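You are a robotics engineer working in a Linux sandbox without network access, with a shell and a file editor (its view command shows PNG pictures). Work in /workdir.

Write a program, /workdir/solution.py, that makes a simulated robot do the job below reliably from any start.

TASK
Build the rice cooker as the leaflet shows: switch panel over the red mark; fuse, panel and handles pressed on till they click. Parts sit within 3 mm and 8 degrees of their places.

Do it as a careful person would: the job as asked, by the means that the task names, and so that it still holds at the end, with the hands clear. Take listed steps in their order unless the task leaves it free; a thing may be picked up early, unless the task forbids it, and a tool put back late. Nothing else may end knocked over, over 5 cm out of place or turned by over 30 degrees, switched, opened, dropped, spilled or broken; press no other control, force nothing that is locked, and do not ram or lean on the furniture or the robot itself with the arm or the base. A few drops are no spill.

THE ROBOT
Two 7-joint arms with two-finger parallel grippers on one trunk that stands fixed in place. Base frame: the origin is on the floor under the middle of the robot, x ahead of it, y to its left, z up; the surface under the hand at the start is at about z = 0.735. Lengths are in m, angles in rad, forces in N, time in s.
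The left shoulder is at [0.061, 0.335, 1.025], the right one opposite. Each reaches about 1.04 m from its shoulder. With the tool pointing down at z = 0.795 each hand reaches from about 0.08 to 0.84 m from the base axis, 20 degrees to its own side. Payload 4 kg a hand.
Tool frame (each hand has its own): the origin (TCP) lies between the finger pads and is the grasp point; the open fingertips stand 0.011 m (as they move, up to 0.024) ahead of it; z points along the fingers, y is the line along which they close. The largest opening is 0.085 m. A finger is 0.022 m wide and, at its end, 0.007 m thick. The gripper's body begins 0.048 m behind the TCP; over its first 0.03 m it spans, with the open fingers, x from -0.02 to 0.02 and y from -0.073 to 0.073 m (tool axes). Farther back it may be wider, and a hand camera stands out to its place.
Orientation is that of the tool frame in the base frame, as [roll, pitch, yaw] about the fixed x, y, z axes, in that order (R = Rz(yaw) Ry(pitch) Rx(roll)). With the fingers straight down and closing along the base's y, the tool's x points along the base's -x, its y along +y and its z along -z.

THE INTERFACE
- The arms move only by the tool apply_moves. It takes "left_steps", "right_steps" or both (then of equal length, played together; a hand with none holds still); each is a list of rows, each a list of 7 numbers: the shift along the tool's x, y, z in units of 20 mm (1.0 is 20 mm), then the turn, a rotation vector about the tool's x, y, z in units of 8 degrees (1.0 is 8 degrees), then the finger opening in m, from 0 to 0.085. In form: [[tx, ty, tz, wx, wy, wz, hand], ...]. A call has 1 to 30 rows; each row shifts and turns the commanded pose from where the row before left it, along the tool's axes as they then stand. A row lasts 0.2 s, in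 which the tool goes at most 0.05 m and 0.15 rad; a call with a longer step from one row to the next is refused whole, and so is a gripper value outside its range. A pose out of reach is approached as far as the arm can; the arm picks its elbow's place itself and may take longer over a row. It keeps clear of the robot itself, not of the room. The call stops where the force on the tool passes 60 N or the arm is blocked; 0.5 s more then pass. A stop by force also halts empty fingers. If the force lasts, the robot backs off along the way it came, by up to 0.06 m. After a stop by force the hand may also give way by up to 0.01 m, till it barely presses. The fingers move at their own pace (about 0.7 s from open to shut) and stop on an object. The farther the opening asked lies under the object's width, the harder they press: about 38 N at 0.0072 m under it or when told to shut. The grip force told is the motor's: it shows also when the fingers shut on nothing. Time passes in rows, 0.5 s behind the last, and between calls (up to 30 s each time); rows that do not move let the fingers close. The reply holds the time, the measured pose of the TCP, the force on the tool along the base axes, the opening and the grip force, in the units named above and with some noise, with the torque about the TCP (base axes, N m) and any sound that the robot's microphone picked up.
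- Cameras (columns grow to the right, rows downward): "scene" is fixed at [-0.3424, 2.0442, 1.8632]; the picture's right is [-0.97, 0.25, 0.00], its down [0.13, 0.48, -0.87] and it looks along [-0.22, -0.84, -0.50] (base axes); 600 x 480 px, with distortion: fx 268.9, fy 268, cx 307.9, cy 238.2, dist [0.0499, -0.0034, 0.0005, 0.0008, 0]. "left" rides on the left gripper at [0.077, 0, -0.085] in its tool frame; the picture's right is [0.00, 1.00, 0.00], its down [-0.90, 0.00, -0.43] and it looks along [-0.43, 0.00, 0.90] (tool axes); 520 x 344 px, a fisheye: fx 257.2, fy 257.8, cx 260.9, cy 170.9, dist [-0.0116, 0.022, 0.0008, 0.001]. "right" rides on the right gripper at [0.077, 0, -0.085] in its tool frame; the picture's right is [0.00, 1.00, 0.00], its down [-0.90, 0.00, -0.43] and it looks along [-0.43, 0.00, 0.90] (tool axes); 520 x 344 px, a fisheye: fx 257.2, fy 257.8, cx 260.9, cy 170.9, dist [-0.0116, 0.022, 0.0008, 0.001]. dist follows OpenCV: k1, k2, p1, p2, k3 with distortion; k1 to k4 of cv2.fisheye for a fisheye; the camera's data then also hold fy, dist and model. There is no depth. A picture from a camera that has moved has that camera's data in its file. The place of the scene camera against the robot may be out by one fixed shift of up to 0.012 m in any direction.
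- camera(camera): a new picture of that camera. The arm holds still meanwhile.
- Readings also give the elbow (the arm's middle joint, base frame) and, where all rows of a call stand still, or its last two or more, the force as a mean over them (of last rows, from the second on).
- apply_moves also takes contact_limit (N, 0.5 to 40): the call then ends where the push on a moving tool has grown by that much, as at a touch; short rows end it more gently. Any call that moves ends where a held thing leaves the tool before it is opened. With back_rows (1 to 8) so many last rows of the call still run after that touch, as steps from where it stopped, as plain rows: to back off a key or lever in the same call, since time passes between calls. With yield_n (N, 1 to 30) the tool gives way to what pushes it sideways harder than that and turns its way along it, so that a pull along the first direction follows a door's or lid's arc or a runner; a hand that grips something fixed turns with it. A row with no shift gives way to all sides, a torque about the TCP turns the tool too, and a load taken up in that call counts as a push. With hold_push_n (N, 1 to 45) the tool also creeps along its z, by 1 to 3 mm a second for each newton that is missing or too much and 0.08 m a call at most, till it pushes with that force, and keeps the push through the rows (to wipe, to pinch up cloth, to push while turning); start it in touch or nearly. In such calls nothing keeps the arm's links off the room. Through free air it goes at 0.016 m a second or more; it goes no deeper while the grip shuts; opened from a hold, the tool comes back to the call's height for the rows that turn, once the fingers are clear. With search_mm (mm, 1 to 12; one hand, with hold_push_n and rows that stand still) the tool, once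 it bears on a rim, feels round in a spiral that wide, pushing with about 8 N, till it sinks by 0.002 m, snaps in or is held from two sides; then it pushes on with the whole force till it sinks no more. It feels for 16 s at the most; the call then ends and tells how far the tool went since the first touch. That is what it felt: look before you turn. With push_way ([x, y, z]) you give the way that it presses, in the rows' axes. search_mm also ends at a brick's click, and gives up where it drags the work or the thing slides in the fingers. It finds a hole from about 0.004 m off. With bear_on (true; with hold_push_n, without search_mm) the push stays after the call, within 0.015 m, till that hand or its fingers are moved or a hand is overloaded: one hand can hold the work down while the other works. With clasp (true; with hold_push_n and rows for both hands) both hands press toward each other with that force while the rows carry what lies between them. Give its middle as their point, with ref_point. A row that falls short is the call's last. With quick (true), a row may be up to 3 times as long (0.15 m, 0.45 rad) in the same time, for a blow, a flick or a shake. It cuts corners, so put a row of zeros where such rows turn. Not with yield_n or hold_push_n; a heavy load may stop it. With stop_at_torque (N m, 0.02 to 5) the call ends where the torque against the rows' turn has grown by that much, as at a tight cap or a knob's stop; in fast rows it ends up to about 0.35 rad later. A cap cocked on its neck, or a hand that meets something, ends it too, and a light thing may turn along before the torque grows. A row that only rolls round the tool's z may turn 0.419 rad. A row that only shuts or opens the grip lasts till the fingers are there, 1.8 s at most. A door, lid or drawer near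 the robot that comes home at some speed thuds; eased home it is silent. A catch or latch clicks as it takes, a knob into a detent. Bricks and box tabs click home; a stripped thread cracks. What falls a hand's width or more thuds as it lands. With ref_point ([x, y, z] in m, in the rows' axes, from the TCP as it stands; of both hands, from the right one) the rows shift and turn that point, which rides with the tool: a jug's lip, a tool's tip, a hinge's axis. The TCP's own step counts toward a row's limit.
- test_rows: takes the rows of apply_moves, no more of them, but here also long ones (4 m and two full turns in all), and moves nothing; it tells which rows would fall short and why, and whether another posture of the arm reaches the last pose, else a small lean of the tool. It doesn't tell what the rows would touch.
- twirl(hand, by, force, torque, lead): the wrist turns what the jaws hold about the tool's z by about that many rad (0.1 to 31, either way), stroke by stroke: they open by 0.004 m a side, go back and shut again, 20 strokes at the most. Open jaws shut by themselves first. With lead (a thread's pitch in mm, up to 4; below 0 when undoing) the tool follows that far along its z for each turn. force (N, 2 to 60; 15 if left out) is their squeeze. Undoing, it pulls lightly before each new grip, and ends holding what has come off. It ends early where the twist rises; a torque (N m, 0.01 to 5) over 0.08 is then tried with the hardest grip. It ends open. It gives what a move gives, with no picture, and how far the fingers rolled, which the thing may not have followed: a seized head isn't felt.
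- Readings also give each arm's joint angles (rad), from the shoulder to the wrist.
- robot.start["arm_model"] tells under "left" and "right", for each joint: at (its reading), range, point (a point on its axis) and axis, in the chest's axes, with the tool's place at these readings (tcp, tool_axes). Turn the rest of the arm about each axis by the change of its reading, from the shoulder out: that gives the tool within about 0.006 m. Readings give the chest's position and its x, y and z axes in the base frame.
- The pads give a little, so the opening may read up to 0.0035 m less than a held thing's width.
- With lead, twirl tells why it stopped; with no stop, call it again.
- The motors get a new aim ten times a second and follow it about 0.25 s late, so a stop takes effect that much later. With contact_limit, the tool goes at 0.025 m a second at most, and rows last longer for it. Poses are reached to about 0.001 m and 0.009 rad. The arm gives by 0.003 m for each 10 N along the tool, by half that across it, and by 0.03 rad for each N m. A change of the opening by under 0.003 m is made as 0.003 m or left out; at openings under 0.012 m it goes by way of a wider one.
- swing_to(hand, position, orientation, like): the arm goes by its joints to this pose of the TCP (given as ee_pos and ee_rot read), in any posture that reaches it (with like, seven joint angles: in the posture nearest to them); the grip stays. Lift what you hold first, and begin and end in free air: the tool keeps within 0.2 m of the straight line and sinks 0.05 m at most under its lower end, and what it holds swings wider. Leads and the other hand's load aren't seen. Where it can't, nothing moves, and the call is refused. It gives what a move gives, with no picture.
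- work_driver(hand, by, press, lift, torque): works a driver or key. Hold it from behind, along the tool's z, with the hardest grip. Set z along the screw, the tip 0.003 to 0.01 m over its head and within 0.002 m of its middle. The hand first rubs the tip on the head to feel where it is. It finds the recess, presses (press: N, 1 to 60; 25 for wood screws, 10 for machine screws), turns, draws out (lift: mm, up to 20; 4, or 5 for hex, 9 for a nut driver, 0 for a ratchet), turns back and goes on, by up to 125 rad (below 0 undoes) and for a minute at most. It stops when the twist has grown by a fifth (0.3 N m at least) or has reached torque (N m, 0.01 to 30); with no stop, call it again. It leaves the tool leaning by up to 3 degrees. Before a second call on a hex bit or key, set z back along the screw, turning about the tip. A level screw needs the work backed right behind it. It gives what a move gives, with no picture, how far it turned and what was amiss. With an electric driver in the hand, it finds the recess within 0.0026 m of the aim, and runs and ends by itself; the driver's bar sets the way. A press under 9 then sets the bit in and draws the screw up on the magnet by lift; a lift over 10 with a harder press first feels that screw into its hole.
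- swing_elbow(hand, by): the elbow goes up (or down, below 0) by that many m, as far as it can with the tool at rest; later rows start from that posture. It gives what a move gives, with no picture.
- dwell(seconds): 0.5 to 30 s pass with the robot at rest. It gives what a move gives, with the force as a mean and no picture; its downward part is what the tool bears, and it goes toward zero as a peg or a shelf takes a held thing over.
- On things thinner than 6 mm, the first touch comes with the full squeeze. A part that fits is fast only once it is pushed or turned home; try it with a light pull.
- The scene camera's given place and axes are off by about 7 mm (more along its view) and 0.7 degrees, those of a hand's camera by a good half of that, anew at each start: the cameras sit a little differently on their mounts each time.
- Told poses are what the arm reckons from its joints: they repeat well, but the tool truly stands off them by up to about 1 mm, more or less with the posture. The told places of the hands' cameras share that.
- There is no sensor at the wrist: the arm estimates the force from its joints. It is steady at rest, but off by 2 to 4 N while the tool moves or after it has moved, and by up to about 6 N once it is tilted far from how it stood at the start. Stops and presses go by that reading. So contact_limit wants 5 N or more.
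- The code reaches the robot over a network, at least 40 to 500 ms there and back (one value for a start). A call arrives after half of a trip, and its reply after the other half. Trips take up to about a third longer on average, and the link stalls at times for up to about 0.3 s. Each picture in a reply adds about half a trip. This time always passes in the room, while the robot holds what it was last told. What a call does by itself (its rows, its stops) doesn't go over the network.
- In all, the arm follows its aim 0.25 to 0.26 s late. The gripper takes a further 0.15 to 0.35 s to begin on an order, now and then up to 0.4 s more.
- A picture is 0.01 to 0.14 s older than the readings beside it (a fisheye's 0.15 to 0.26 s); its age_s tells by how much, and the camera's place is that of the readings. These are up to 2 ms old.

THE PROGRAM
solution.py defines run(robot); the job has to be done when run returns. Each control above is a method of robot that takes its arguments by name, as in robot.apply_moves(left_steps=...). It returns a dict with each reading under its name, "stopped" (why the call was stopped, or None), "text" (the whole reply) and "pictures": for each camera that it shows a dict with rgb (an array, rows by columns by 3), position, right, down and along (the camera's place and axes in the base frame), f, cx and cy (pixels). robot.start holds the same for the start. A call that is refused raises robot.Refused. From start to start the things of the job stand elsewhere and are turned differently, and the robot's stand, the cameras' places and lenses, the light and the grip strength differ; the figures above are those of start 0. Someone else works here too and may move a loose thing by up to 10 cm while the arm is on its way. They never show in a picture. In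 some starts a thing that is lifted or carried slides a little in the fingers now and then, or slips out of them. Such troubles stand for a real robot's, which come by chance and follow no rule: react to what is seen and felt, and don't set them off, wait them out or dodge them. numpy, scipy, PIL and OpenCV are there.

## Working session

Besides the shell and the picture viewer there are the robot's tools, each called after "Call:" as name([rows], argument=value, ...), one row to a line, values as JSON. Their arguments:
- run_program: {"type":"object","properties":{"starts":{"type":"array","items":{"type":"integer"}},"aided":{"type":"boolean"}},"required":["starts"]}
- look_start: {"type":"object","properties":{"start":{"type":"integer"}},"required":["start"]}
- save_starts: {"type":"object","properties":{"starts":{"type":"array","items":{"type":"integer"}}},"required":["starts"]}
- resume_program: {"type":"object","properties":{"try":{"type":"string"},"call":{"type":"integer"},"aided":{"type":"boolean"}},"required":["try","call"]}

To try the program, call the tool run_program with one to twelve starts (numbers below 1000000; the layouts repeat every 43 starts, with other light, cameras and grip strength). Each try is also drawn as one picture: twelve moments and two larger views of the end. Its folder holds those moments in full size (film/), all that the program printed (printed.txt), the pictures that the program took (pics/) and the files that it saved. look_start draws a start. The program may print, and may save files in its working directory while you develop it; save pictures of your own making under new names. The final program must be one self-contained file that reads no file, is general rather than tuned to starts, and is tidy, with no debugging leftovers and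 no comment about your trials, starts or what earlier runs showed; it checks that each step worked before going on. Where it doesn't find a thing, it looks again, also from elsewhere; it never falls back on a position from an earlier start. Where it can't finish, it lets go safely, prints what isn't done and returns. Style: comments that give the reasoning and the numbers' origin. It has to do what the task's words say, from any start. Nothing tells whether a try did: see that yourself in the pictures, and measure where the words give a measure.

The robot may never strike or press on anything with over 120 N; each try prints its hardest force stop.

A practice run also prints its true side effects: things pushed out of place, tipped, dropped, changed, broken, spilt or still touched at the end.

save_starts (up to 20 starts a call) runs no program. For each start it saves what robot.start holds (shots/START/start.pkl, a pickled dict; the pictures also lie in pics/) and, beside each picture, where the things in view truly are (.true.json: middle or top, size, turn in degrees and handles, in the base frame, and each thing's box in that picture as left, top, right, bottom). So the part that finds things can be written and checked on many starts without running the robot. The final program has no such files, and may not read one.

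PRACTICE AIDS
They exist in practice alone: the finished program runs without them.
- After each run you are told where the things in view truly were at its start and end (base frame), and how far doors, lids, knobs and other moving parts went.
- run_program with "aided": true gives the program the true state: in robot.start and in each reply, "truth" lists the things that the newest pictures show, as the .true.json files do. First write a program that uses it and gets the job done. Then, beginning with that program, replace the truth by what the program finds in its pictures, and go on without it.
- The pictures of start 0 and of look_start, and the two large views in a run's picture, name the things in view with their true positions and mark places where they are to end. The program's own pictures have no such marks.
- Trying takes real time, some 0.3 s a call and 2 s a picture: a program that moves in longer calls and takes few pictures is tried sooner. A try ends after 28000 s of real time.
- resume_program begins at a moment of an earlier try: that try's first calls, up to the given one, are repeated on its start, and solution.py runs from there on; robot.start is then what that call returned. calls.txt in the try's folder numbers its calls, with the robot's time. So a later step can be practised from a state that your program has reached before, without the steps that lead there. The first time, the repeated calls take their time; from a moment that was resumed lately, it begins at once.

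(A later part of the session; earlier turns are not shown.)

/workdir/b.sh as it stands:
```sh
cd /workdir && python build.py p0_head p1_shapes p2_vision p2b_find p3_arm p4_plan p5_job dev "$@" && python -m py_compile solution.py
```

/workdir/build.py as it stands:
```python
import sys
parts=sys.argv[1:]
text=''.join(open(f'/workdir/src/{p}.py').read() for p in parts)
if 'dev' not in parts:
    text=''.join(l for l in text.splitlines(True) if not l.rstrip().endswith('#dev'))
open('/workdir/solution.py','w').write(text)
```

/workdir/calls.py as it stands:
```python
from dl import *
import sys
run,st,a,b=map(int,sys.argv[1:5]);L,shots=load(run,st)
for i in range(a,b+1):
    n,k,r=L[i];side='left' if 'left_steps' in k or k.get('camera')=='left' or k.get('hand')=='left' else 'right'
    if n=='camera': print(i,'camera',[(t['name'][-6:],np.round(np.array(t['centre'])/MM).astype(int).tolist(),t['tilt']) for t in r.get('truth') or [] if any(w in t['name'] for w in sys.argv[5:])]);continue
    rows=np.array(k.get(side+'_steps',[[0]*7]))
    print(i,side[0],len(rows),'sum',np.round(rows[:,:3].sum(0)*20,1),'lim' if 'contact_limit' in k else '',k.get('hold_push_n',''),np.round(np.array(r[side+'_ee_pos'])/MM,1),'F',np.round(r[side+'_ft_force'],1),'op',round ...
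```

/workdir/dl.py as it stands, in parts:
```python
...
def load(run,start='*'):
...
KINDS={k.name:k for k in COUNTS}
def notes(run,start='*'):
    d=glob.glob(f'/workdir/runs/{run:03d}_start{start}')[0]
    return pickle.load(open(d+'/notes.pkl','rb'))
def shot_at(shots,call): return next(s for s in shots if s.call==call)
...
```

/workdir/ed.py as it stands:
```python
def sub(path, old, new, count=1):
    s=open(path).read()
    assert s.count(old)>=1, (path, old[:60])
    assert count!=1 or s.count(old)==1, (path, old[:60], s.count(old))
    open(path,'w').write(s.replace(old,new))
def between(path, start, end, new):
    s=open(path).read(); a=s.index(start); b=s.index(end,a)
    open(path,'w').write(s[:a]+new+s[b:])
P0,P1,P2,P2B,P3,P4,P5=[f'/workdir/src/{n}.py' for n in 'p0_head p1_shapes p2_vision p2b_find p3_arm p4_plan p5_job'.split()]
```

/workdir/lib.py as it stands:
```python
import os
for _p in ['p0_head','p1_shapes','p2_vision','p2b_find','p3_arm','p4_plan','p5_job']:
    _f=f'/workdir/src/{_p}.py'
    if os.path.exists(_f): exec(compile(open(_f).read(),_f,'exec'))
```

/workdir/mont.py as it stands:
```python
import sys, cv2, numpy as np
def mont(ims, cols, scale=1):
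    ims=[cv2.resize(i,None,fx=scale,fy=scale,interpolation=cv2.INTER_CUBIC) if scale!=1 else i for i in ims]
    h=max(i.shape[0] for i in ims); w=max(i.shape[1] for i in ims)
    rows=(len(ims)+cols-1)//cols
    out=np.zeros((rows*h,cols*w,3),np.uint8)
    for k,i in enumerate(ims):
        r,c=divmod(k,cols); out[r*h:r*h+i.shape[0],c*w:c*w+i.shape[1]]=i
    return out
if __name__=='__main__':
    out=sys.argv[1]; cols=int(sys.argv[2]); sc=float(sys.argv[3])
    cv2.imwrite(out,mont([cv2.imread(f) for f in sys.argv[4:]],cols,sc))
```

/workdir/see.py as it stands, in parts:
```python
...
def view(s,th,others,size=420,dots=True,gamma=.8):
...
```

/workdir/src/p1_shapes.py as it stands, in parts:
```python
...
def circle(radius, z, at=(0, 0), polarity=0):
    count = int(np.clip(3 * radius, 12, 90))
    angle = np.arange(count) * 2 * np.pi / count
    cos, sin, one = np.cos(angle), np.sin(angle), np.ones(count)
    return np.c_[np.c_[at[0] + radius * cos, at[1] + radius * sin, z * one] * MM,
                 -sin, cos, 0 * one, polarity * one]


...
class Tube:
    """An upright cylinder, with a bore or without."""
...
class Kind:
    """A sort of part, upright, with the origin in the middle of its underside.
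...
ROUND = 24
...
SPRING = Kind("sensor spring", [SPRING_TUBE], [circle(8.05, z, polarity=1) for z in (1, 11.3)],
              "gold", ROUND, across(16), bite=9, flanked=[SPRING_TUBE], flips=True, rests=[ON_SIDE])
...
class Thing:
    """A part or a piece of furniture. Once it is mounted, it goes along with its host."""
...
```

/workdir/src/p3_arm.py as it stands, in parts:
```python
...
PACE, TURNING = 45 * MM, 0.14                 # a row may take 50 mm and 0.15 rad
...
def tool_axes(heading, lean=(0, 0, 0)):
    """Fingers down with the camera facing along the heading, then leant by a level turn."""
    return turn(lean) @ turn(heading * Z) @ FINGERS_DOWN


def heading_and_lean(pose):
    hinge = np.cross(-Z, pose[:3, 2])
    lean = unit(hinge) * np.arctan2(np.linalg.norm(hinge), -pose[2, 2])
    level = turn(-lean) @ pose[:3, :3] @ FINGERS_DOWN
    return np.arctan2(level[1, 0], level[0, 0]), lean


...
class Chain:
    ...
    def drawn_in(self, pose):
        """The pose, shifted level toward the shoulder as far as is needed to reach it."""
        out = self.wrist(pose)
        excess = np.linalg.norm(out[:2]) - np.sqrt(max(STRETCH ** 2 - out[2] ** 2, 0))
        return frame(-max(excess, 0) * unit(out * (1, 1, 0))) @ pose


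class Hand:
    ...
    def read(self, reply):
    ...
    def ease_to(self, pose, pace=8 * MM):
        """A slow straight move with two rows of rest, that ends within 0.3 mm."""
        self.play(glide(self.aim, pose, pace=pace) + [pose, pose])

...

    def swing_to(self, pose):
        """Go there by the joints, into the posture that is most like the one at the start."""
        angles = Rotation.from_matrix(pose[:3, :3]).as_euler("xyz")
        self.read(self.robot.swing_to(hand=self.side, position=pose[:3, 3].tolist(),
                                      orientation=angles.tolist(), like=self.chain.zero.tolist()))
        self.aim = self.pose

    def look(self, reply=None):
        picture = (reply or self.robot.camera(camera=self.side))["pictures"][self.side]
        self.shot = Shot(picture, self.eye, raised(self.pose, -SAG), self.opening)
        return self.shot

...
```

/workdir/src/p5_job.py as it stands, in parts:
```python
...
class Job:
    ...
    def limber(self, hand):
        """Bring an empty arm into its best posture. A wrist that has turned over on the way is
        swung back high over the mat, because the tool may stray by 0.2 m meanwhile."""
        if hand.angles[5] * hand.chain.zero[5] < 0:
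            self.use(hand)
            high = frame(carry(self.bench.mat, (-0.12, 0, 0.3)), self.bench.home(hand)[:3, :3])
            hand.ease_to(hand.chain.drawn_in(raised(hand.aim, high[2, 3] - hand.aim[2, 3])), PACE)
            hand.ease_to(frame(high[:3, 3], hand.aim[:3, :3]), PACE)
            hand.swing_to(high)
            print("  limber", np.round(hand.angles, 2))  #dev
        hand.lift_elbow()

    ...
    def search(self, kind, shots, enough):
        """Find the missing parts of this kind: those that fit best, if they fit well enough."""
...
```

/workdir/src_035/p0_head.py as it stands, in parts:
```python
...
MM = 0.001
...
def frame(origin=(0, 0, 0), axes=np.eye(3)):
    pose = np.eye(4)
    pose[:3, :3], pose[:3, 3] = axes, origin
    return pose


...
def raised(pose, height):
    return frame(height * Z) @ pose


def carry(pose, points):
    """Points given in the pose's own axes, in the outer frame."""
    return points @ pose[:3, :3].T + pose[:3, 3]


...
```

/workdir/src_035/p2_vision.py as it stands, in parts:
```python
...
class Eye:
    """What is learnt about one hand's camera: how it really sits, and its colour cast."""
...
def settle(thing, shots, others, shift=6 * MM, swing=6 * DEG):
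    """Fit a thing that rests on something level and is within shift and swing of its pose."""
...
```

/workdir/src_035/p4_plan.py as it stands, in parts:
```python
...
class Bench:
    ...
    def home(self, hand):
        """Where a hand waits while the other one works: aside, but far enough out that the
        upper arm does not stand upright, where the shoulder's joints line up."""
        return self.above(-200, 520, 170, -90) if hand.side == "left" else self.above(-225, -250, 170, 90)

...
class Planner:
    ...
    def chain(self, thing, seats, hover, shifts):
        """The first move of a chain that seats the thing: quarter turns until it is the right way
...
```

Call:
resume_program(try="037_start264", call=199, aided=true)

```text
start 264: the program ran to its end; ended at 475 s after 42 calls; force stops 0; side effects: none; picture: runs/039_start264/film.png
truly, at the start (base frame, m): rice cooker base middle [0.614, -0.105, 0.748], turned -90.0 degrees; ceramic post middle [0.508, -0.083, 0.746], turned 165.0 degrees; ceramic post middle [0.388, -0.126, 0.746], turned -87.0 degrees; ceramic post middle [0.734, -0.249, 0.746], turned 50.0 degrees; switch arm middle [0.477, -0.192, 0.739], turned -114.0 degrees; sensor spring middle [0.408, -0.022, 0.741], turned -162.0 degrees; heating plate middle [0.474, 0.191, 0.745], turned 12.0 degrees; rice cooker shell middle [0.679, 0.161, 0.785], turned -86.0 degrees; inner pot middle [0.687, -0.376, 0.78], turned -97.0 degrees; rice cooker lid middle [0.427, -0.351, 0.756], turned 137.0 degrees; thermal fuse middle [0.615, 0.018, 0.741], turned 176.0 degrees; switch panel middle [0.681, -0.244, 0.743], turned 167.0 degrees; side handle middle [0.458, 0.05, 0.744], turned 78.0 degrees; side handle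 middle [0.603, -0.24, 0.744], turned 120.0 degrees; steel thumb nut middle [0.535, 0.313, 0.741], turned -90.0 degrees; steel thumb nut middle [0.48, 0.313, 0.741], turned -90.0 degrees
truly, at the end (base frame, m): rice cooker base middle [0.614, -0.105, 0.748], turned -90.0 degrees; ceramic post middle [0.657, -0.105, 0.754], turned 164.0 degrees; ceramic post middle [0.594, -0.068, 0.754], turned -87.0 degrees; ceramic post middle [0.593, -0.141, 0.754], turned 54.0 degrees; switch arm middle [0.477, -0.192, 0.739], turned -114.0 degrees; sensor spring middle [0.408, -0.022, 0.741], turned -162.0 degrees; heating plate middle [0.474, 0.191, 0.745], turned 12.0 degrees; pot sensor middle [0.746, -0.088, 0.743], turned 18.0 degrees; rice cooker shell middle [0.679, 0.161, 0.785], turned -86.0 degrees; inner pot middle [0.687, -0.376, 0.78], turned -97.0 degrees; rice cooker lid middle [0.427, -0.351, 0.756], turned 137.0 degrees; thermal fuse middle [0.636, -0.143, 0.751], turned 90.0 degrees; switch panel middle [0.681, -0.244, 0.743], turned 167.0 degrees; side handle middle [0.458, 0.05, 0.744], turned 78.0 degrees; side handle middle [0.603, -0.24, 0.744], turned 120.0 degrees; motor end bell middle [0.525, 0.393, 0.754], turned 0.0 degrees
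end 241 475 left 0
```

```bash
cd /workdir && python calls.py 038 262 61 67 | cut -c1-120; python calls.py 037 262 411 416 | cut -c1-120;  grep -v "check\|host base" runs/039_start264/dev.txt | cut -c1-140; python calls.py 039 264 1 6 | cut -c1-120; grep -h "seat spring" runs/03[1-7]_*/dev.txt | python -c "
import sys,re,numpy as np
R=[]
for l in sys.stdin:
    m=re.match(r'\s+\[\d+\] seat (\w+) ([\d.]+)/(\d+) d\[([^\]]*)\]',l); R.append((float(m[2]),np.hypot(*np.array(m[4].split(),float)[:2])))
R=np.array(R);print(len(R),np.percentile(R,[0,5,25,50,75,95,100],axis=0).round(2).T)"
```

```text
61 camera []
62 r 4 sum [ 0.4 -3.2 15. ]   [ 664.  -137.6  808.5] F [ 0.  -0.1  0.6] op 28.3 0  
63 r 11 sum [-0.  0. 30.] lim  [ 664.  -137.5  778.9] F [-0.9  0.7  0.7] op 28.3 0  
64 r 2 sum [0. 0. 0.]   [ 663.8 -138.6  779.4] F [-1.6 -1.9  1.6] op 19.9 36  
65 r 2 sum [0. 0. 0.]   [ 664.1 -137.6  779.2] F [-0.2  1.4  0.8] op 25.6 0  
66 r 8 sum [  0.  -0. -45.]   [ 664.  -137.6  823.9] F [-1.1  0.3  0.4] op 25.6 0  
67 camera []
411 camera []
412 r 4 sum [ 4.2 -2.7 15. ]   [ 659.3 -137.8  834.5] F [-0.9 -0.6  0.5] op 37.2 0  
413 r 10 sum [ 0.  -0.  29.9] lim  [ 659.7 -137.5  804.3] F [-0.7  0.5  0.4] op 37.2 0  
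414 r 2 sum [0. 0. 0.]   [ 659.9 -137.3  805.1] F [1.  0.9 2.3] op 16.8 1  
415 r 8 sum [ -0.    0.1 -45. ]   [ 659.6 -137.6  849.6] F [-0.4 -0.4 -1.5] op 16.4 0  
416 camera []
  limber [ 0.57  0.93 -0.88  0.61 -2.45 -1.76  0.54]
  [211] loose fuse 0.99/72 d[ 1.5 -0.4  0. ] r[ 0.   0.  -5.3] | t-e [-0.8  0.3  0. ] tilt 0
    mark [0. 0. 0.] [0. 0. 1.] 4.9 0.56
    mark [0. 0. 1.] [0. 0. 1.] 4.9 0.56
  faces True z agree 1.0 y agree 1.0
[211] t=420 thermal fuse SEAT right w12 [ 363. -110.  743.] h-59 l0 -> [ 636. -143.  743.] h-90 l0
  [219] loose fuse 1.00/53 d[-0.5  0.8  0. ] r[ 0.   0.  -0.6] | t-e [-0.3 -0.4  0. ] tilt 0
  [224] load fuse 0.95/41 d[-0.  -0.2 -0. ] r[-0.   0.  -0.1] | t-e [-0.4 -0.3 -0.2] tilt 0
  [229] load fuse 0.93/41 d[ 0.  -0.1  0. ] r[ 0.  -0.  -0.2] | t-e [-0.1 -1.  -0.1] tilt 0
  lower 2.1 False
  push 14 False
    [234] apply_moves  {'heard': 'snap'}
  push 18 True
1 l 8 sum [ 161.5    0.8 -161.1]   [ 342.6 -119.1 1034.3] F [ 0.4 -2.7  0. ] op 84.8 0  
2 l 6 sum [99.5 69.5 99.9]   [ 500.1 -110.1 1033.9] F [ 0.3 -1.7  2.1] op 84.8 0  
3 l 1 sum [0 0 0]   [ 499.8 -109.9 1035.1] F [-0.8 -1.  -2.4] op 84.8 0  
4 l 1 sum [0 0 0]   [ 499.9 -109.9 1035.1] F [-1.2 -1.  -1.8] op 84.8 0  
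5 l 1 sum [0 0 0]   [ 499.9 -109.9 1035.1] F [-1.2 -1.  -1.8] op 84.8 0  
6 l 13 sum [519.5 -81.2 130.8]   [418.6 408.8 904.2] F [-0.4 -2.9  0.1] op 84.8 0  
52 [[0.49 0.57 0.65 0.71 0.78 0.82 0.84]
 [0.2  0.3  0.72 0.99 1.11 1.58 2.48]]
```

```bash
cd /workdir && cat > e25.py <<'EOF'
from ed import *
between(P3,'    def swing_to(self, pose):','    def look(self, reply=None):','''    def turn_wrist_over(self):
        """Swing into the other posture of the wrist, with the fingers down: bent the other way,
        and with the joints on either side of the bend half a turn on."""
        like = np.r_[self.angles[:4], self.angles[4:] * (1, -1, 1) - np.sign(self.angles[4:]) * (np.pi, 0, np.pi)]
        axes = Rotation.from_matrix(tool_axes(heading_and_lean(self.aim)[0]))
        self.read(self.robot.swing_to(hand=self.side, position=self.aim[:3, 3].tolist(),
                                      orientation=axes.as_euler("xyz").tolist(), like=like.tolist()))
        self.aim = self.pose

''')
sub(P3,'''        like = np.r_[self.angles[:4], self.angles[4:] * (1, -1, 1) - np.sign(self.angles[4:]) * (np.pi, 0, np.pi)]
''','''        like = self.angles.copy()
        like[4:] = like[4:] * (1, -1, 1) - np.sign(like[4:]) * (np.pi, 0, np.pi)
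''')
sub(P5,'''            high = frame(carry(self.bench.mat, (-0.12, 0, 0.3)), self.bench.home(hand)[:3, :3])
            hand.ease_to(hand.chain.drawn_in(raised(hand.aim, high[2, 3] - hand.aim[2, 3])), PACE)
            hand.ease_to(frame(high[:3, 3], hand.aim[:3, :3]), PACE)
            hand.swing_to(high)
''','''            high = frame(carry(self.bench.mat, np.array([-0.14, 0, 0.28])), hand.aim[:3, :3])
            hand.ease_to(hand.chain.drawn_in(raised(hand.aim, high[2, 3] - hand.aim[2, 3])), PACE)
            hand.ease_to(high, PACE)
            hand.turn_wrist_over()
''')
EOF
python e25.py && sh b.sh x; grep -H "seat spring" runs/03[1-7]_*/dev.txt | python -c "
import sys,re,numpy as np
for l in sys.stdin:
    m=re.search(r'seat (\w+) ([\d.]+)/(\d+) d\[([^\]]*)\]',l)
    if np.hypot(*np.array(m[4].split(),float)[:2])>1.4 or float(m[2])<.6: print(l.strip()[5:])"; python see.py 38:262:54 38:262:61 38:262:112 37:258:$(grep "seat spring" runs/037_start258/dev.txt | sed 's/.*\[\([0-9]*\)\] seat.*/\1/') 2>&1 | tail -3
```

```text
031_start183/dev.txt:  [255] seat spring 0.76/49 d[ 1.6 -0.   0. ] r[0. 0. 0.] | t-e [-0.9  0.9  0. ] tilt 0
032_start184/dev.txt:  [262] seat spring 0.70/50 d[ 1. -1.  0.] r[0. 0. 0.] | t-e [-0.1 -0.4  0. ] tilt 0
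032_start191/dev.txt:  [263] seat spring 0.59/49 d[-0.7  0.6  0. ] r[0. 0. 0.] | t-e [ 0.3 -0.1  0. ] tilt 0
033_start25/dev.txt:  [241] seat spring 0.70/50 d[1.2 1.  0. ] r[0. 0. 0.]
033_start27/dev.txt:  [233] seat spring 0.49/49 d[ 1.9 -1.6  0. ] r[0. 0. 0.]
035_start20/dev.txt:  [264] seat spring 0.82/49 d[-0.3  1.8  0. ] r[0. 0. 0.] | t-e [ 0.5 -0.9  0. ] tilt 0
035_start25/dev.txt:  [254] seat spring 0.59/49 d[-0.4  1.2  0. ] r[0. 0. 0.] | t-e [-0.  -1.2  0. ] tilt 0
036_start30/dev.txt:  [233] seat spring 0.53/49 d[-0.1  0.7  0. ] r[0. 0. 0.]
036_start35/dev.txt:  [219] seat spring 0.57/49 d[ 1.  -0.9  0. ] r[0. 0. 0.]
037_start262/dev.txt:  [255] seat spring 0.57/46 d[-0.6 -0.6  0. ] r[0. 0. 0.] | t-e [0.2 1.1 0. ] tilt 0
    n=[n for n in N if n[0]==call and (tag is None or n[1]==tag)][-1]
      ~~~~~~~~~~~~~~~~~~~~~~~~~~~~~~~~~~~~~~~~~~~~~~~~~~~~~~~~~~~^^^^
IndexError: list index out of range
```

Call:
resume_program(try="037_start264", call=199, aided=true)

```text
start 264: the program ran to its end; ended at 484 s after 41 calls; force stops 0; side effects: none; picture: runs/040_start264/film.png
truly, at the start (base frame, m): rice cooker base middle [0.614, -0.105, 0.748], turned -90.0 degrees; ceramic post middle [0.508, -0.083, 0.746], turned 165.0 degrees; ceramic post middle [0.388, -0.126, 0.746], turned -87.0 degrees; ceramic post middle [0.734, -0.249, 0.746], turned 50.0 degrees; switch arm middle [0.477, -0.192, 0.739], turned -114.0 degrees; sensor spring middle [0.408, -0.022, 0.741], turned -162.0 degrees; heating plate middle [0.474, 0.191, 0.745], turned 12.0 degrees; rice cooker shell middle [0.679, 0.161, 0.785], turned -86.0 degrees; inner pot middle [0.687, -0.376, 0.78], turned -97.0 degrees; rice cooker lid middle [0.427, -0.351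, 0.756], turned 137.0 degrees; thermal fuse middle [0.615, 0.018, 0.741], turned 176.0 degrees; switch panel middle [0.681, -0.244, 0.743], turned 167.0 degrees; side handle middle [0.458, 0.05, 0.744], turned 78.0 degrees; side handle middle [0.603, -0.24, 0.744], turned 120.0 degrees; steel thumb nut middle [0.535, 0.313, 0.741], turned -90.0 degrees; steel thumb nut middle [0.48, 0.313, 0.741], turned -90.0 degrees
truly, at the end (base frame, m): rice cooker base middle [0.614, -0.105, 0.748], turned -90.0 degrees; ceramic post middle [0.656, -0.105, 0.754], turned 164.0 degrees; ceramic post middle [0.593, -0.068, 0.754], turned -87.0 degrees; ceramic post middle [0.593, -0.141, 0.754], turned 54.0 degrees; switch arm middle [0.477, -0.192, 0.739], turned -114.0 degrees; sensor spring middle [0.408, -0.022, 0.741], turned -162.0 degrees; heating plate middle [0.474, 0.191, 0.745], turned 12.0 degrees; pot sensor middle [0.746, -0.088, 0.743], turned 18.0 degrees; rice cooker shell middle [0.679, 0.161, 0.785], turned -86.0 degrees; inner pot middle [0.687, -0.376, 0.78], turned -97.0 degrees; rice cooker lid middle [0.427, -0.351, 0.756], turned 137.0 degrees; thermal fuse middle [0.636, -0.143, 0.751], turned 90.0 degrees; switch panel middle [0.681, -0.244, 0.743], turned 167.0 degrees; side handle middle [0.458, 0.05, 0.744], turned 78.0 degrees; side handle middle [0.603, -0.24, 0.744], turned 120.0 degrees; motor end bell middle [0.525, 0.393, 0.754], turned 0.0 degrees
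end 240 483 left 0
```

```bash
cd /workdir && head -3 runs/040_start264/dev.txt | cut -c1-140; python - <<'EOF'
from dl import *
import glob
def pic(run,st,call,off=0):
    L,shots=load(run,st); N=notes(run,st)
    n=[n for n in N if n[0]==call and 'spring' in n[2]][-1]
    s=shot_at(shots,call-off); s.eye=Eye(); s.eye.error=n[5]; s.eye.gain=n[7]
    from see import view
    return view(s,Thing(SPRING,n[3]),[Thing(KINDS[a],p) for a,p in n[6]],300)
ims=[pic(38,262,347,293),pic(38,262,354,293),pic(38,262,405,293),pic(33,27,233),pic(36,30,233),pic(35,20,264),pic(37,262,255),pic(36,35,219)]
cv2.imwrite('v/a.png',mont(ims,4))
EOF
```

```text
  limber [ 0.57  0.86 -0.72  0.78  0.52  1.63 -1.57]
  check  (5)
  [210] loose fuse 1.00/72 d[ 1.1 -0.9  0. ] r[ 0.   0.  -5.3] | t-e [-0.4  0.8  0. ] tilt 0
```

View /workdir/v/a.png

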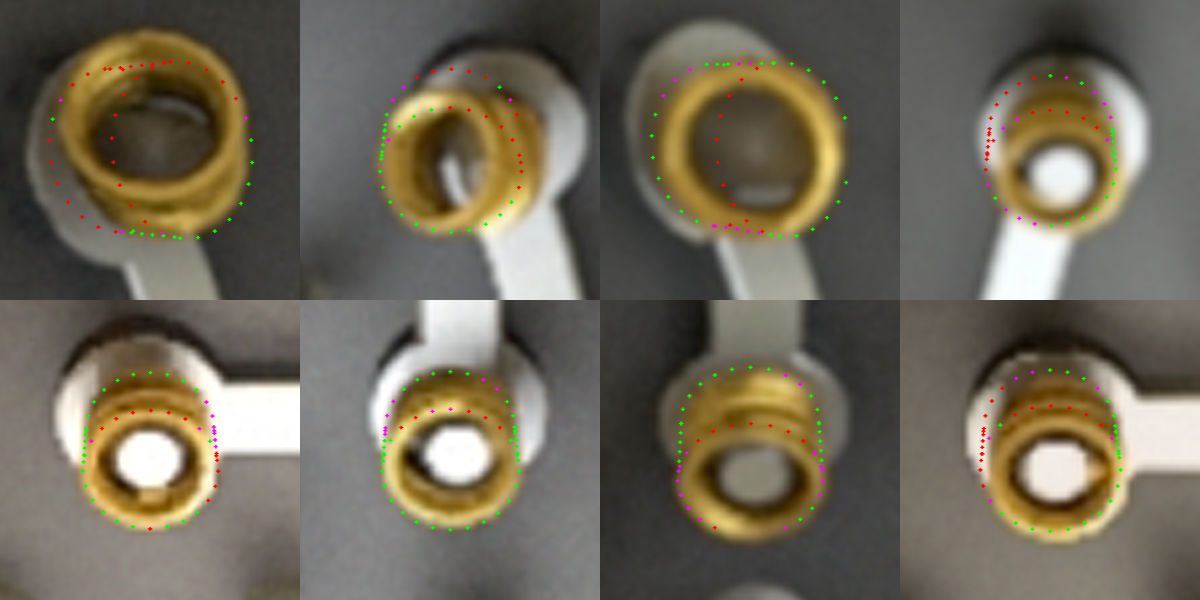

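```bash
cd /workdir && cat > t89.py <<'EOF'
from dl import *
import glob,re
PIN=Kind("pin's top",[Tube(3.6,(9,10))],[circle(3.6,10,polarity=1)],"pale",ROUND)
def test(run,st,off=0):
    L,shots=load(run,st); N=notes(run,st); out=[]
    for n in N:
        if 'spring' in n[2] and (n[1]=='seat' or run==38):
            s=shot_at(shots,n[0]-off); s.eye=Eye(); s.eye.error=n[5]; s.eye.gain=n[7]
            p=Thing(PIN,n[3] if n[3][2,2]>0 else n[3]@SPRING.alike[24]); f=settle(p,[s],[],2.4*MM)
            out.append(f"{f.share:.2f}")
    return out
print(test(38,262,293))
R=[]
for d in sorted(glob.glob('runs/03[1-7]_*')):
    run,st=map(int,re.findall(r'\d+',d))
    try: R+=test(run,st)
    except Exception as e: print(d,e)
print(sorted(R))
EOF
sh b.sh; python t89.py
```

```text
['0.50', '0.67', '0.58']
runs/033_start20 [Errno 2] No such file or directory: '/workdir/runs/033_start20/log.pkl'
['0.83', '0.83', '0.92', '0.92', '0.92', '0.92', '0.92', '1.00', '1.00', '1.00', '1.00', '1.00', '1.00', '1.00', '1.00', '1.00', '1.00', '1.00', '1.00', '1.00', '1.00', '1.00', '1.00', '1.00', '1.00', '1.00', '1.00', '1.00', '1.00', '1.00', '1.00', '1.00', '1.00', '1.00', '1.00', '1.00', '1.00', '1.00', '1.00', '1.00', '1.00', '1.00', '1.00', '1.00', '1.00', '1.00', '1.00', '1.00', '1.00', '1.00', '1.00']
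```

```bash
cd /workdir && ls src && wc -l src/*.py && cat t89.py && grep -n "only_look_alike" -r src
```

```text
dev.py
p0_head.py
p1_shapes.py
p2_vision.py
p2b_find.py
p3_arm.py
p4_plan.py
p5_job.py
x.py
   158 src/dev.py
    83 src/p0_head.py
   400 src/p1_shapes.py
   252 src/p2_vision.py
   247 src/p2b_find.py
   216 src/p3_arm.py
   415 src/p4_plan.py
   718 src/p5_job.py
    10 src/x.py
  2499 total
from dl import *
import glob,re
PIN=Kind("pin's top",[Tube(3.6,(9,10))],[circle(3.6,10,polarity=1)],"pale",ROUND)
def test(run,st,off=0):
    L,shots=load(run,st); N=notes(run,st); out=[]
    for n in N:
        if 'spring' in n[2] and (n[1]=='seat' or run==38):
            s=shot_at(shots,n[0]-off); s.eye=Eye(); s.eye.error=n[5]; s.eye.gain=n[7]
            p=Thing(PIN,n[3] if n[3][2,2]>0 else n[3]@SPRING.alike[24]); f=settle(p,[s],[],2.4*MM)
            out.append(f"{f.share:.2f}")
    return out
print(test(38,262,293))
R=[]
for d in sorted(glob.glob('runs/03[1-7]_*')):
    run,st=map(int,re.findall(r'\d+',d))
    try: R+=test(run,st)
    except Exception as e: print(d,e)
print(sorted(R))
src/p2b_find.py:69:def only_look_alike(thing, shots, others):
src/p5_job.py:220:                          and not only_look_alike(thing, shots, others))
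src/p5_job.py:355:        if only_look_alike(thing, [shot], self.around(thing)):
```

```bash
cd /workdir && cat src/p2b_find.py
```

```text
# ---------------------------------------------------------------- finding things

class Area:
    """A grid of level places, for pictures redrawn as if from straight above."""

    def __init__(self, low, high, cell):
        self.cell = cell
        self.places = np.stack(np.meshgrid(*map(np.arange, low, high, (cell, cell))), -1)

    def pixels(self, shot, z):
        """Where the shot shows each place at that height (worked out coarsely, then spread)."""
        shape = self.places.shape[1::-1]
        coarse = cv2.resize(self.places, (shape[0] // 3, shape[1] // 3))
        return cv2.resize(shot.project(np.dstack([coarse, np.full(coarse.shape[:2], z)])), shape)


MAT_COLOUR = np.array([98, 122, 140])         # every camera's colours are scaled to show it so


def find_mat(shots):
    """The pose of the blue mat, or None; the cameras' colour casts are set by it."""
    area = Area((0.1, -0.9), (1.1, 0.7), 5 * MM)
    votes, colours = np.zeros(area.places.shape[:2], np.float32), {shot.eye: [] for shot in shots}
    for shot in shots:
        pixels = area.pixels(shot, BENCH_Z)
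        rgb = sample(cv2.GaussianBlur(shot.rgb, (0, 0), 1), pixels)
        red, green, blue = np.moveaxis(np.log(rgb + 4.0), -1, 0)
        seen = (sample(shot.open_view([]), pixels) > 0.5) & (rgb[..., 1] > 70)
        if not seen.any():
            return None
        # Whatever the cast, the mat is the bluest large thing; wood is 0.6 less blue in the log.
        blueness = blue - red - np.percentile((blue - red)[seen], 95)
        mat = seen & (blueness > -0.13)
        votes += mat.astype(float) - (seen & (blueness < -0.5))
        colours[shot.eye].append(rgb[mat])
    for eye, seen in colours.items():
        eye.gain = MAT_COLOUR / np.median(np.vstack(seen), axis=0)
    best, pose = 0.25, None                   # a quarter of the mat must have been seen
    offsets = np.stack(np.meshgrid(*[np.arange(-80, 81) * area.cell] * 2), -1)
    for heading in np.arange(-20, 21) * DEG:
        inside = np.all(np.abs(offsets @ turn(heading * Z)[:2, :2]) < MAT_HALF, axis=-1)
        score = cv2.filter2D(votes, -1, np.float32(inside / inside.sum()), borderType=cv2.BORDER_CONSTANT)
        if score.max() > best:
            place = area.places[np.unravel_index(score.argmax(), score.shape)]
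            best, pose = score.max(), frame((*place, BENCH_Z), turn(heading * Z))
    return pose


def is_colour(name, rgb):
    """The bounds are wide around what the parts show; glare washes the red out to pink."""
    red, green, blue = rgb + 4
    grey = 0.75 < red / green < 1.35 and 0.8 < green / blue < 1.3
    return {"dark": grey and green < 125, "pale": grey and green > 85, "gold": green > 1.1 * blue,
            "red": red > 1.25 * green < 1.5 * blue, "orange": red > 1.1 * green > 1.3 * blue}[name]


def has_colour(thing, shots, others):
    """Whether a third of the pictures show the thing's colour; the rest may look into glare."""
    points, votes = carry(thing.pose, thing.kind.core), []
    for shot in shots:
        shown = shot.shows(points, others)
        if shown.mean() > 0.3:
            votes.append(is_colour(thing.kind.colour, np.median(shot.colour_at(points[shown]), axis=0)))
    return 3 * sum(votes) >= max(len(votes), 1)


def only_look_alike(thing, shots, others):
    """The plate's empty bore has the outline of a sensor in its seat, and so has a sensor that
    is upside down; but neither has the red dot, which fills 0.35 of the area looked at."""
    points = carry(thing.pose, DOT_AREA)
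    return thing.kind is SENSOR and not any(
        np.mean([is_colour("red", rgb) for rgb in shot.colour_at(points)]) > 0.15
        for shot in shots if shot.shows(points, others).all())


def borne_out(thing, fit, shots, others):
    """A fair fit needs the right colour as well. A good one does not: glare can bleach a part."""
    return fit.share > CERTAIN or fit.share > CONVINCING and has_colour(thing, shots, others)


def edge_field(kind, area, shots, masks, z):
    """The edges that lie at this height, as vectors of twice their direction, so that light
    and dark sides count alike. Edges at other heights do not line up between the pictures."""
    total, weight = 0, 0.7
    for shot, mask in zip(shots, masks):
        pixels = area.pixels(shot, z)
        tones = sample(shot.tones(kind), pixels)
        dx, dy = (cv2.Sobel(tones, -1, 1 - i, i, scale=1 / 8) for i in range(2))
        doubled = dx * dx - dy * dy, 2 * dx * dy
        field = np.dstack([cv2.transform(part, np.ones((1, 3))) for part in doubled])
        field /= (cv2.magnitude(*cv2.split(field)) + FAINT ** 2)[..., None]
        # A picture counts less from 0.3 m on, where its pixels grow larger than the grid's.
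        square = ((area.places - shot.place[:2]) ** 2).sum(-1) + (shot.place[2] - z) ** 2
        seen = np.float32(sample(mask, pixels) * np.minimum(1, 0.3 ** 2 / square))[..., None]
        total, weight = total + field * seen, weight + seen
    return cv2.GaussianBlur(total / weight, (0, 0), 0.8)


def likely_places(kind, rest, area, floor, shots, masks):
    """Scores and poses in the area at which the part's upper outline matches the edges best."""
    model, above = Thing(kind, resting(kind, 0, 0, 0, rest, floor)), np.array([0, 0, 100.0])
    upright = rest[2, 2] > 0.9
    edges = np.vstack([kind.edges] + [tube.flanks(100 * rest[2]) for tube in kind.flanked if not upright])
    points, tangents = carry(model.pose, edges[:, :3]), edges[:, 3:6] @ rest.T
    upper = model.hit(above, unit(points - above)) > np.linalg.norm(points - above, axis=1) - MM
    levels = np.round(points[:, 2] / MM).astype(int)
    level = max(set(levels[upper]), key=lambda value: (levels[upper] == value).sum() + value / 5)
    chosen = upper & (np.abs(levels - level) < 2)
    field = edge_field(kind, area, shots, masks, level * MM)
    # The large parts have round outlines; their heading is looked for afterwards.
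    circular = kind in LARGE or (kind.round and upright)
    headings = [0] if circular else np.arange(0, (2 if kind is LEVER else 1) * np.pi, 3 * MM / kind.reach)
    half, scores = int(kind.reach / area.cell) + 2, []
    for heading in headings:
        axes = turn(heading * Z)
        column, row = np.round(points[chosen] @ axes[:2].T / area.cell).astype(int).T + half
        doubled = 2 * np.arctan2(*(tangents[chosen] @ axes[1::-1].T).T) + np.pi
        stencil = np.zeros((2 * half + 1, 2 * half + 1, 2), np.float32)
        np.add.at(stencil, (row, column), np.c_[np.cos(doubled), np.sin(doubled)] / len(row))
        scores.append(sum(cv2.filter2D(field[..., i], -1, stencil[..., i], borderType=cv2.BORDER_CONSTANT)
                          for i in range(2)))
    score, best = np.max(scores, axis=0), np.argmax(scores, axis=0)
    peaks = np.argwhere((score == cv2.dilate(score, np.ones((11, 11)))) & (score > 0.12))
    return [(score[peak], resting(kind, *area.places[peak], headings[best[peak]], rest, floor))
            for peak in map(tuple, peaks)]


def collide(thing, other):
    """Whether two parts would take up the same room. Large ones do not stand in one another."""
    if thing.kind in LARGE and other.kind in LARGE:
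        return np.linalg.norm((thing.middle - other.middle)[:2]) < 0.1
    return other.kind in COUNTS and any(b.distance(carry(a.pose, a.kind.core)).min() < -MM
                                        for a, b in ((thing, other), (other, thing)))


def candidates(kind, count, corners, floor, shots, others):
    """The likeliest things of this kind that the pictures show on a level floor between two
    corners, clear of the others: so many for each way that it can rest."""
    area = Area(*corners, (2.5 if kind in LARGE else 1.5) * MM)
    masks = [shot.open_view(others if floor == BENCH_Z else []) for shot in shots]
    for rest in kind.rests:
        places = likely_places(kind, rest, area, floor, shots, masks)
        things = (Thing(kind, pose) for _, pose in sorted(places, key=lambda place: -place[0])[:60])
        yield from itertools.islice((thing for thing in things if has_colour(thing, shots, others)
                                     and not any(collide(thing, other) for other in others)), count)


def nearest(shots, thing, count):
    """The pictures that show the thing best."""
    points = carry(thing.pose, thing.kind.core)
    return sorted(shots, key=lambda shot: -shot.shows(points, []).mean()
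                  / np.linalg.norm(shot.place - thing.middle) ** 2)[:count]


def find_heading(thing, shots, others):
    if not thing.kind.round:
        sweep(thing, nearest(shots, thing, 4), others,
              {5: np.arange(0, 2 * np.pi / thing.kind.folds, 3 * DEG)}, thing.pose[:3, :3])


def fit_found(thing, shots, others, dropped):
    """Fit a candidate, and return the share of its edges that show. A dropped one may have come
    to lean on something; the smallest parts are too stubby for that."""
    shots = nearest(shots, thing, 5)
    if thing.kind in LARGE:
        find_heading(thing, shots, others)
    level, level_pose = settle(thing, shots, others, 5 * MM, 12 * DEG), thing.pose
    if dropped and thing.kind.reach > 20 * MM:
        reaches = [reach for reach in (16, 12, 8, 6, 4, 3, 2) if reach < thing.kind.reach / (3 * MM)]
        refine([thing], shots, others, [thing.kind.reach / 4] * 3 + [20 * DEG] * 3, reaches=reaches)
        if thing.kind in LARGE:
            find_heading(thing, shots, others)
        aslant = refine([thing], shots, others, [3 * MM] * 3 + [5 * DEG] * 3)
        # So free a fit finds some edges anywhere, so it has to be far better, and above the bench.
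        if (aslant.share > max(level.share, CERTAIN) + 0.1 and aslant.count > PLENTY
                and carry(thing.pose, thing.kind.skin)[:, 2].min() > BENCH_Z - 3 * MM):
            return aslant.share
    thing.pose = level_pose
    return level.share * min(level.count / (2.5 * PLENTY), 1)     # one picture alone may deceive


ON_BENCH = np.array([4 * MM, 4 * MM, 0, 0, 0, 5 * DEG])       # the doubt of a candidate's pose


def find_pads(eye, shots):
    """The open fingers are all that stays in place from one picture to the next. Where they
    show tells roughly how the camera is shifted. Returns the picture of them alone."""
    own = [shot for shot in shots if shot.eye is eye]
    blend = np.mean([shot.rgb for shot in own], axis=0)
    shot = Shot({**own[0].picture, "rgb": blend}, eye, np.eye(4), None)
    pads, axes = Thing(PADS, shot.tool), MOUNT[:3, :3]
    across, along = np.arange(-12, 12.1, 0.75) * MM, np.arange(-16, 17, 2) * MM
    sweep(pads, [shot], [], {0: across, 1: across, 2: along}, axes)
    eye.error = eye.error + np.r_[(shot.tool - pads.pose)[:3, 3] @ axes, 0, 0, 0]
    return shot


def calibrate(things, shots, others, pads):
    """Fit the large parts and the cameras' mounts together. The pictures face different ways,
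    so a mount's error cannot hide in the parts' places; the pads tell its shift from its turn."""
    for reaches in ((5, 4, 3), (3, 2, 1.5, 1.5)):
        for thing in things:
            find_heading(thing, shots, [other for other in things + others if other is not thing])
        refine(things, shots, others, ON_BENCH, reaches=reaches, pads=pads)


def mark_pixels(mark, pose, shot, others):
    """How many pixels the mark takes up in the picture; 0 if it is hidden or nearly edge-on."""
    points = carry(pose, np.vstack([mark.light, mark.dark]))
    toward = shot.place - points.mean(0)
    facing = unit(toward) @ pose[:3, :3] @ mark.normal
    if facing < 0.4 or not shot.shows(points, others).all():
        return 0
    return facing * mark.size * shot.focal[0] / np.linalg.norm(toward)


def mark_contrast(mark, pose, shot):
    def level(points, percentile):
        return np.array([np.percentile(shot.colour_at(carry(pose, points + shift * Y))[:, mark.channel],
                                       percentile) + 4 for shift in mark.shifts])

    return np.log(level(mark.light, 50 + mark.spread) / level(mark.dark, 50 - mark.spread)).max()


def read_faces(thing, sightings, others):
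    """A block's outline is the same after a half turn about any axis. Of these poses the thing
    takes the one that its marks bear out best. Returns its lead over the next different one.
    Each sighting is a picture and the middle of the block as that picture shows it."""
    kind, ranked = thing.kind, []
    for axis in (0 * X, X, Y, Z):
        turned = thing.pose @ nudged(np.eye(4), np.r_[0, 0, 0, np.pi * axis], np.eye(3), kind.middle)
        score = 0
        for mark, (shot, middle) in itertools.product(kind.marks, sightings):
            pose = frame(middle - thing.middle) @ turned
            pixels = mark_pixels(mark, pose, shot, others)
            if pixels > 2:
                contrast = mark_contrast(mark, pose, shot)
                print("    mark", axis, mark.normal, round(pixels, 1), round(contrast, 2))  #dev
                # A mark counts in full from 4 pixels on: for the pose if it shows, else against it.
                score += min(pixels - 2, 2) * np.clip(2 * contrast / mark.contrast - 2, -1, 1)
        ranked.append((score, turned))
    ranked.sort(key=lambda entry: -entry[0])
    best, thing.pose = ranked[0]
    return best - next(score for score, pose in ranked
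                       if min(apart(pose, thing.pose @ alike)[1] for alike in kind.alike) > 1)
```

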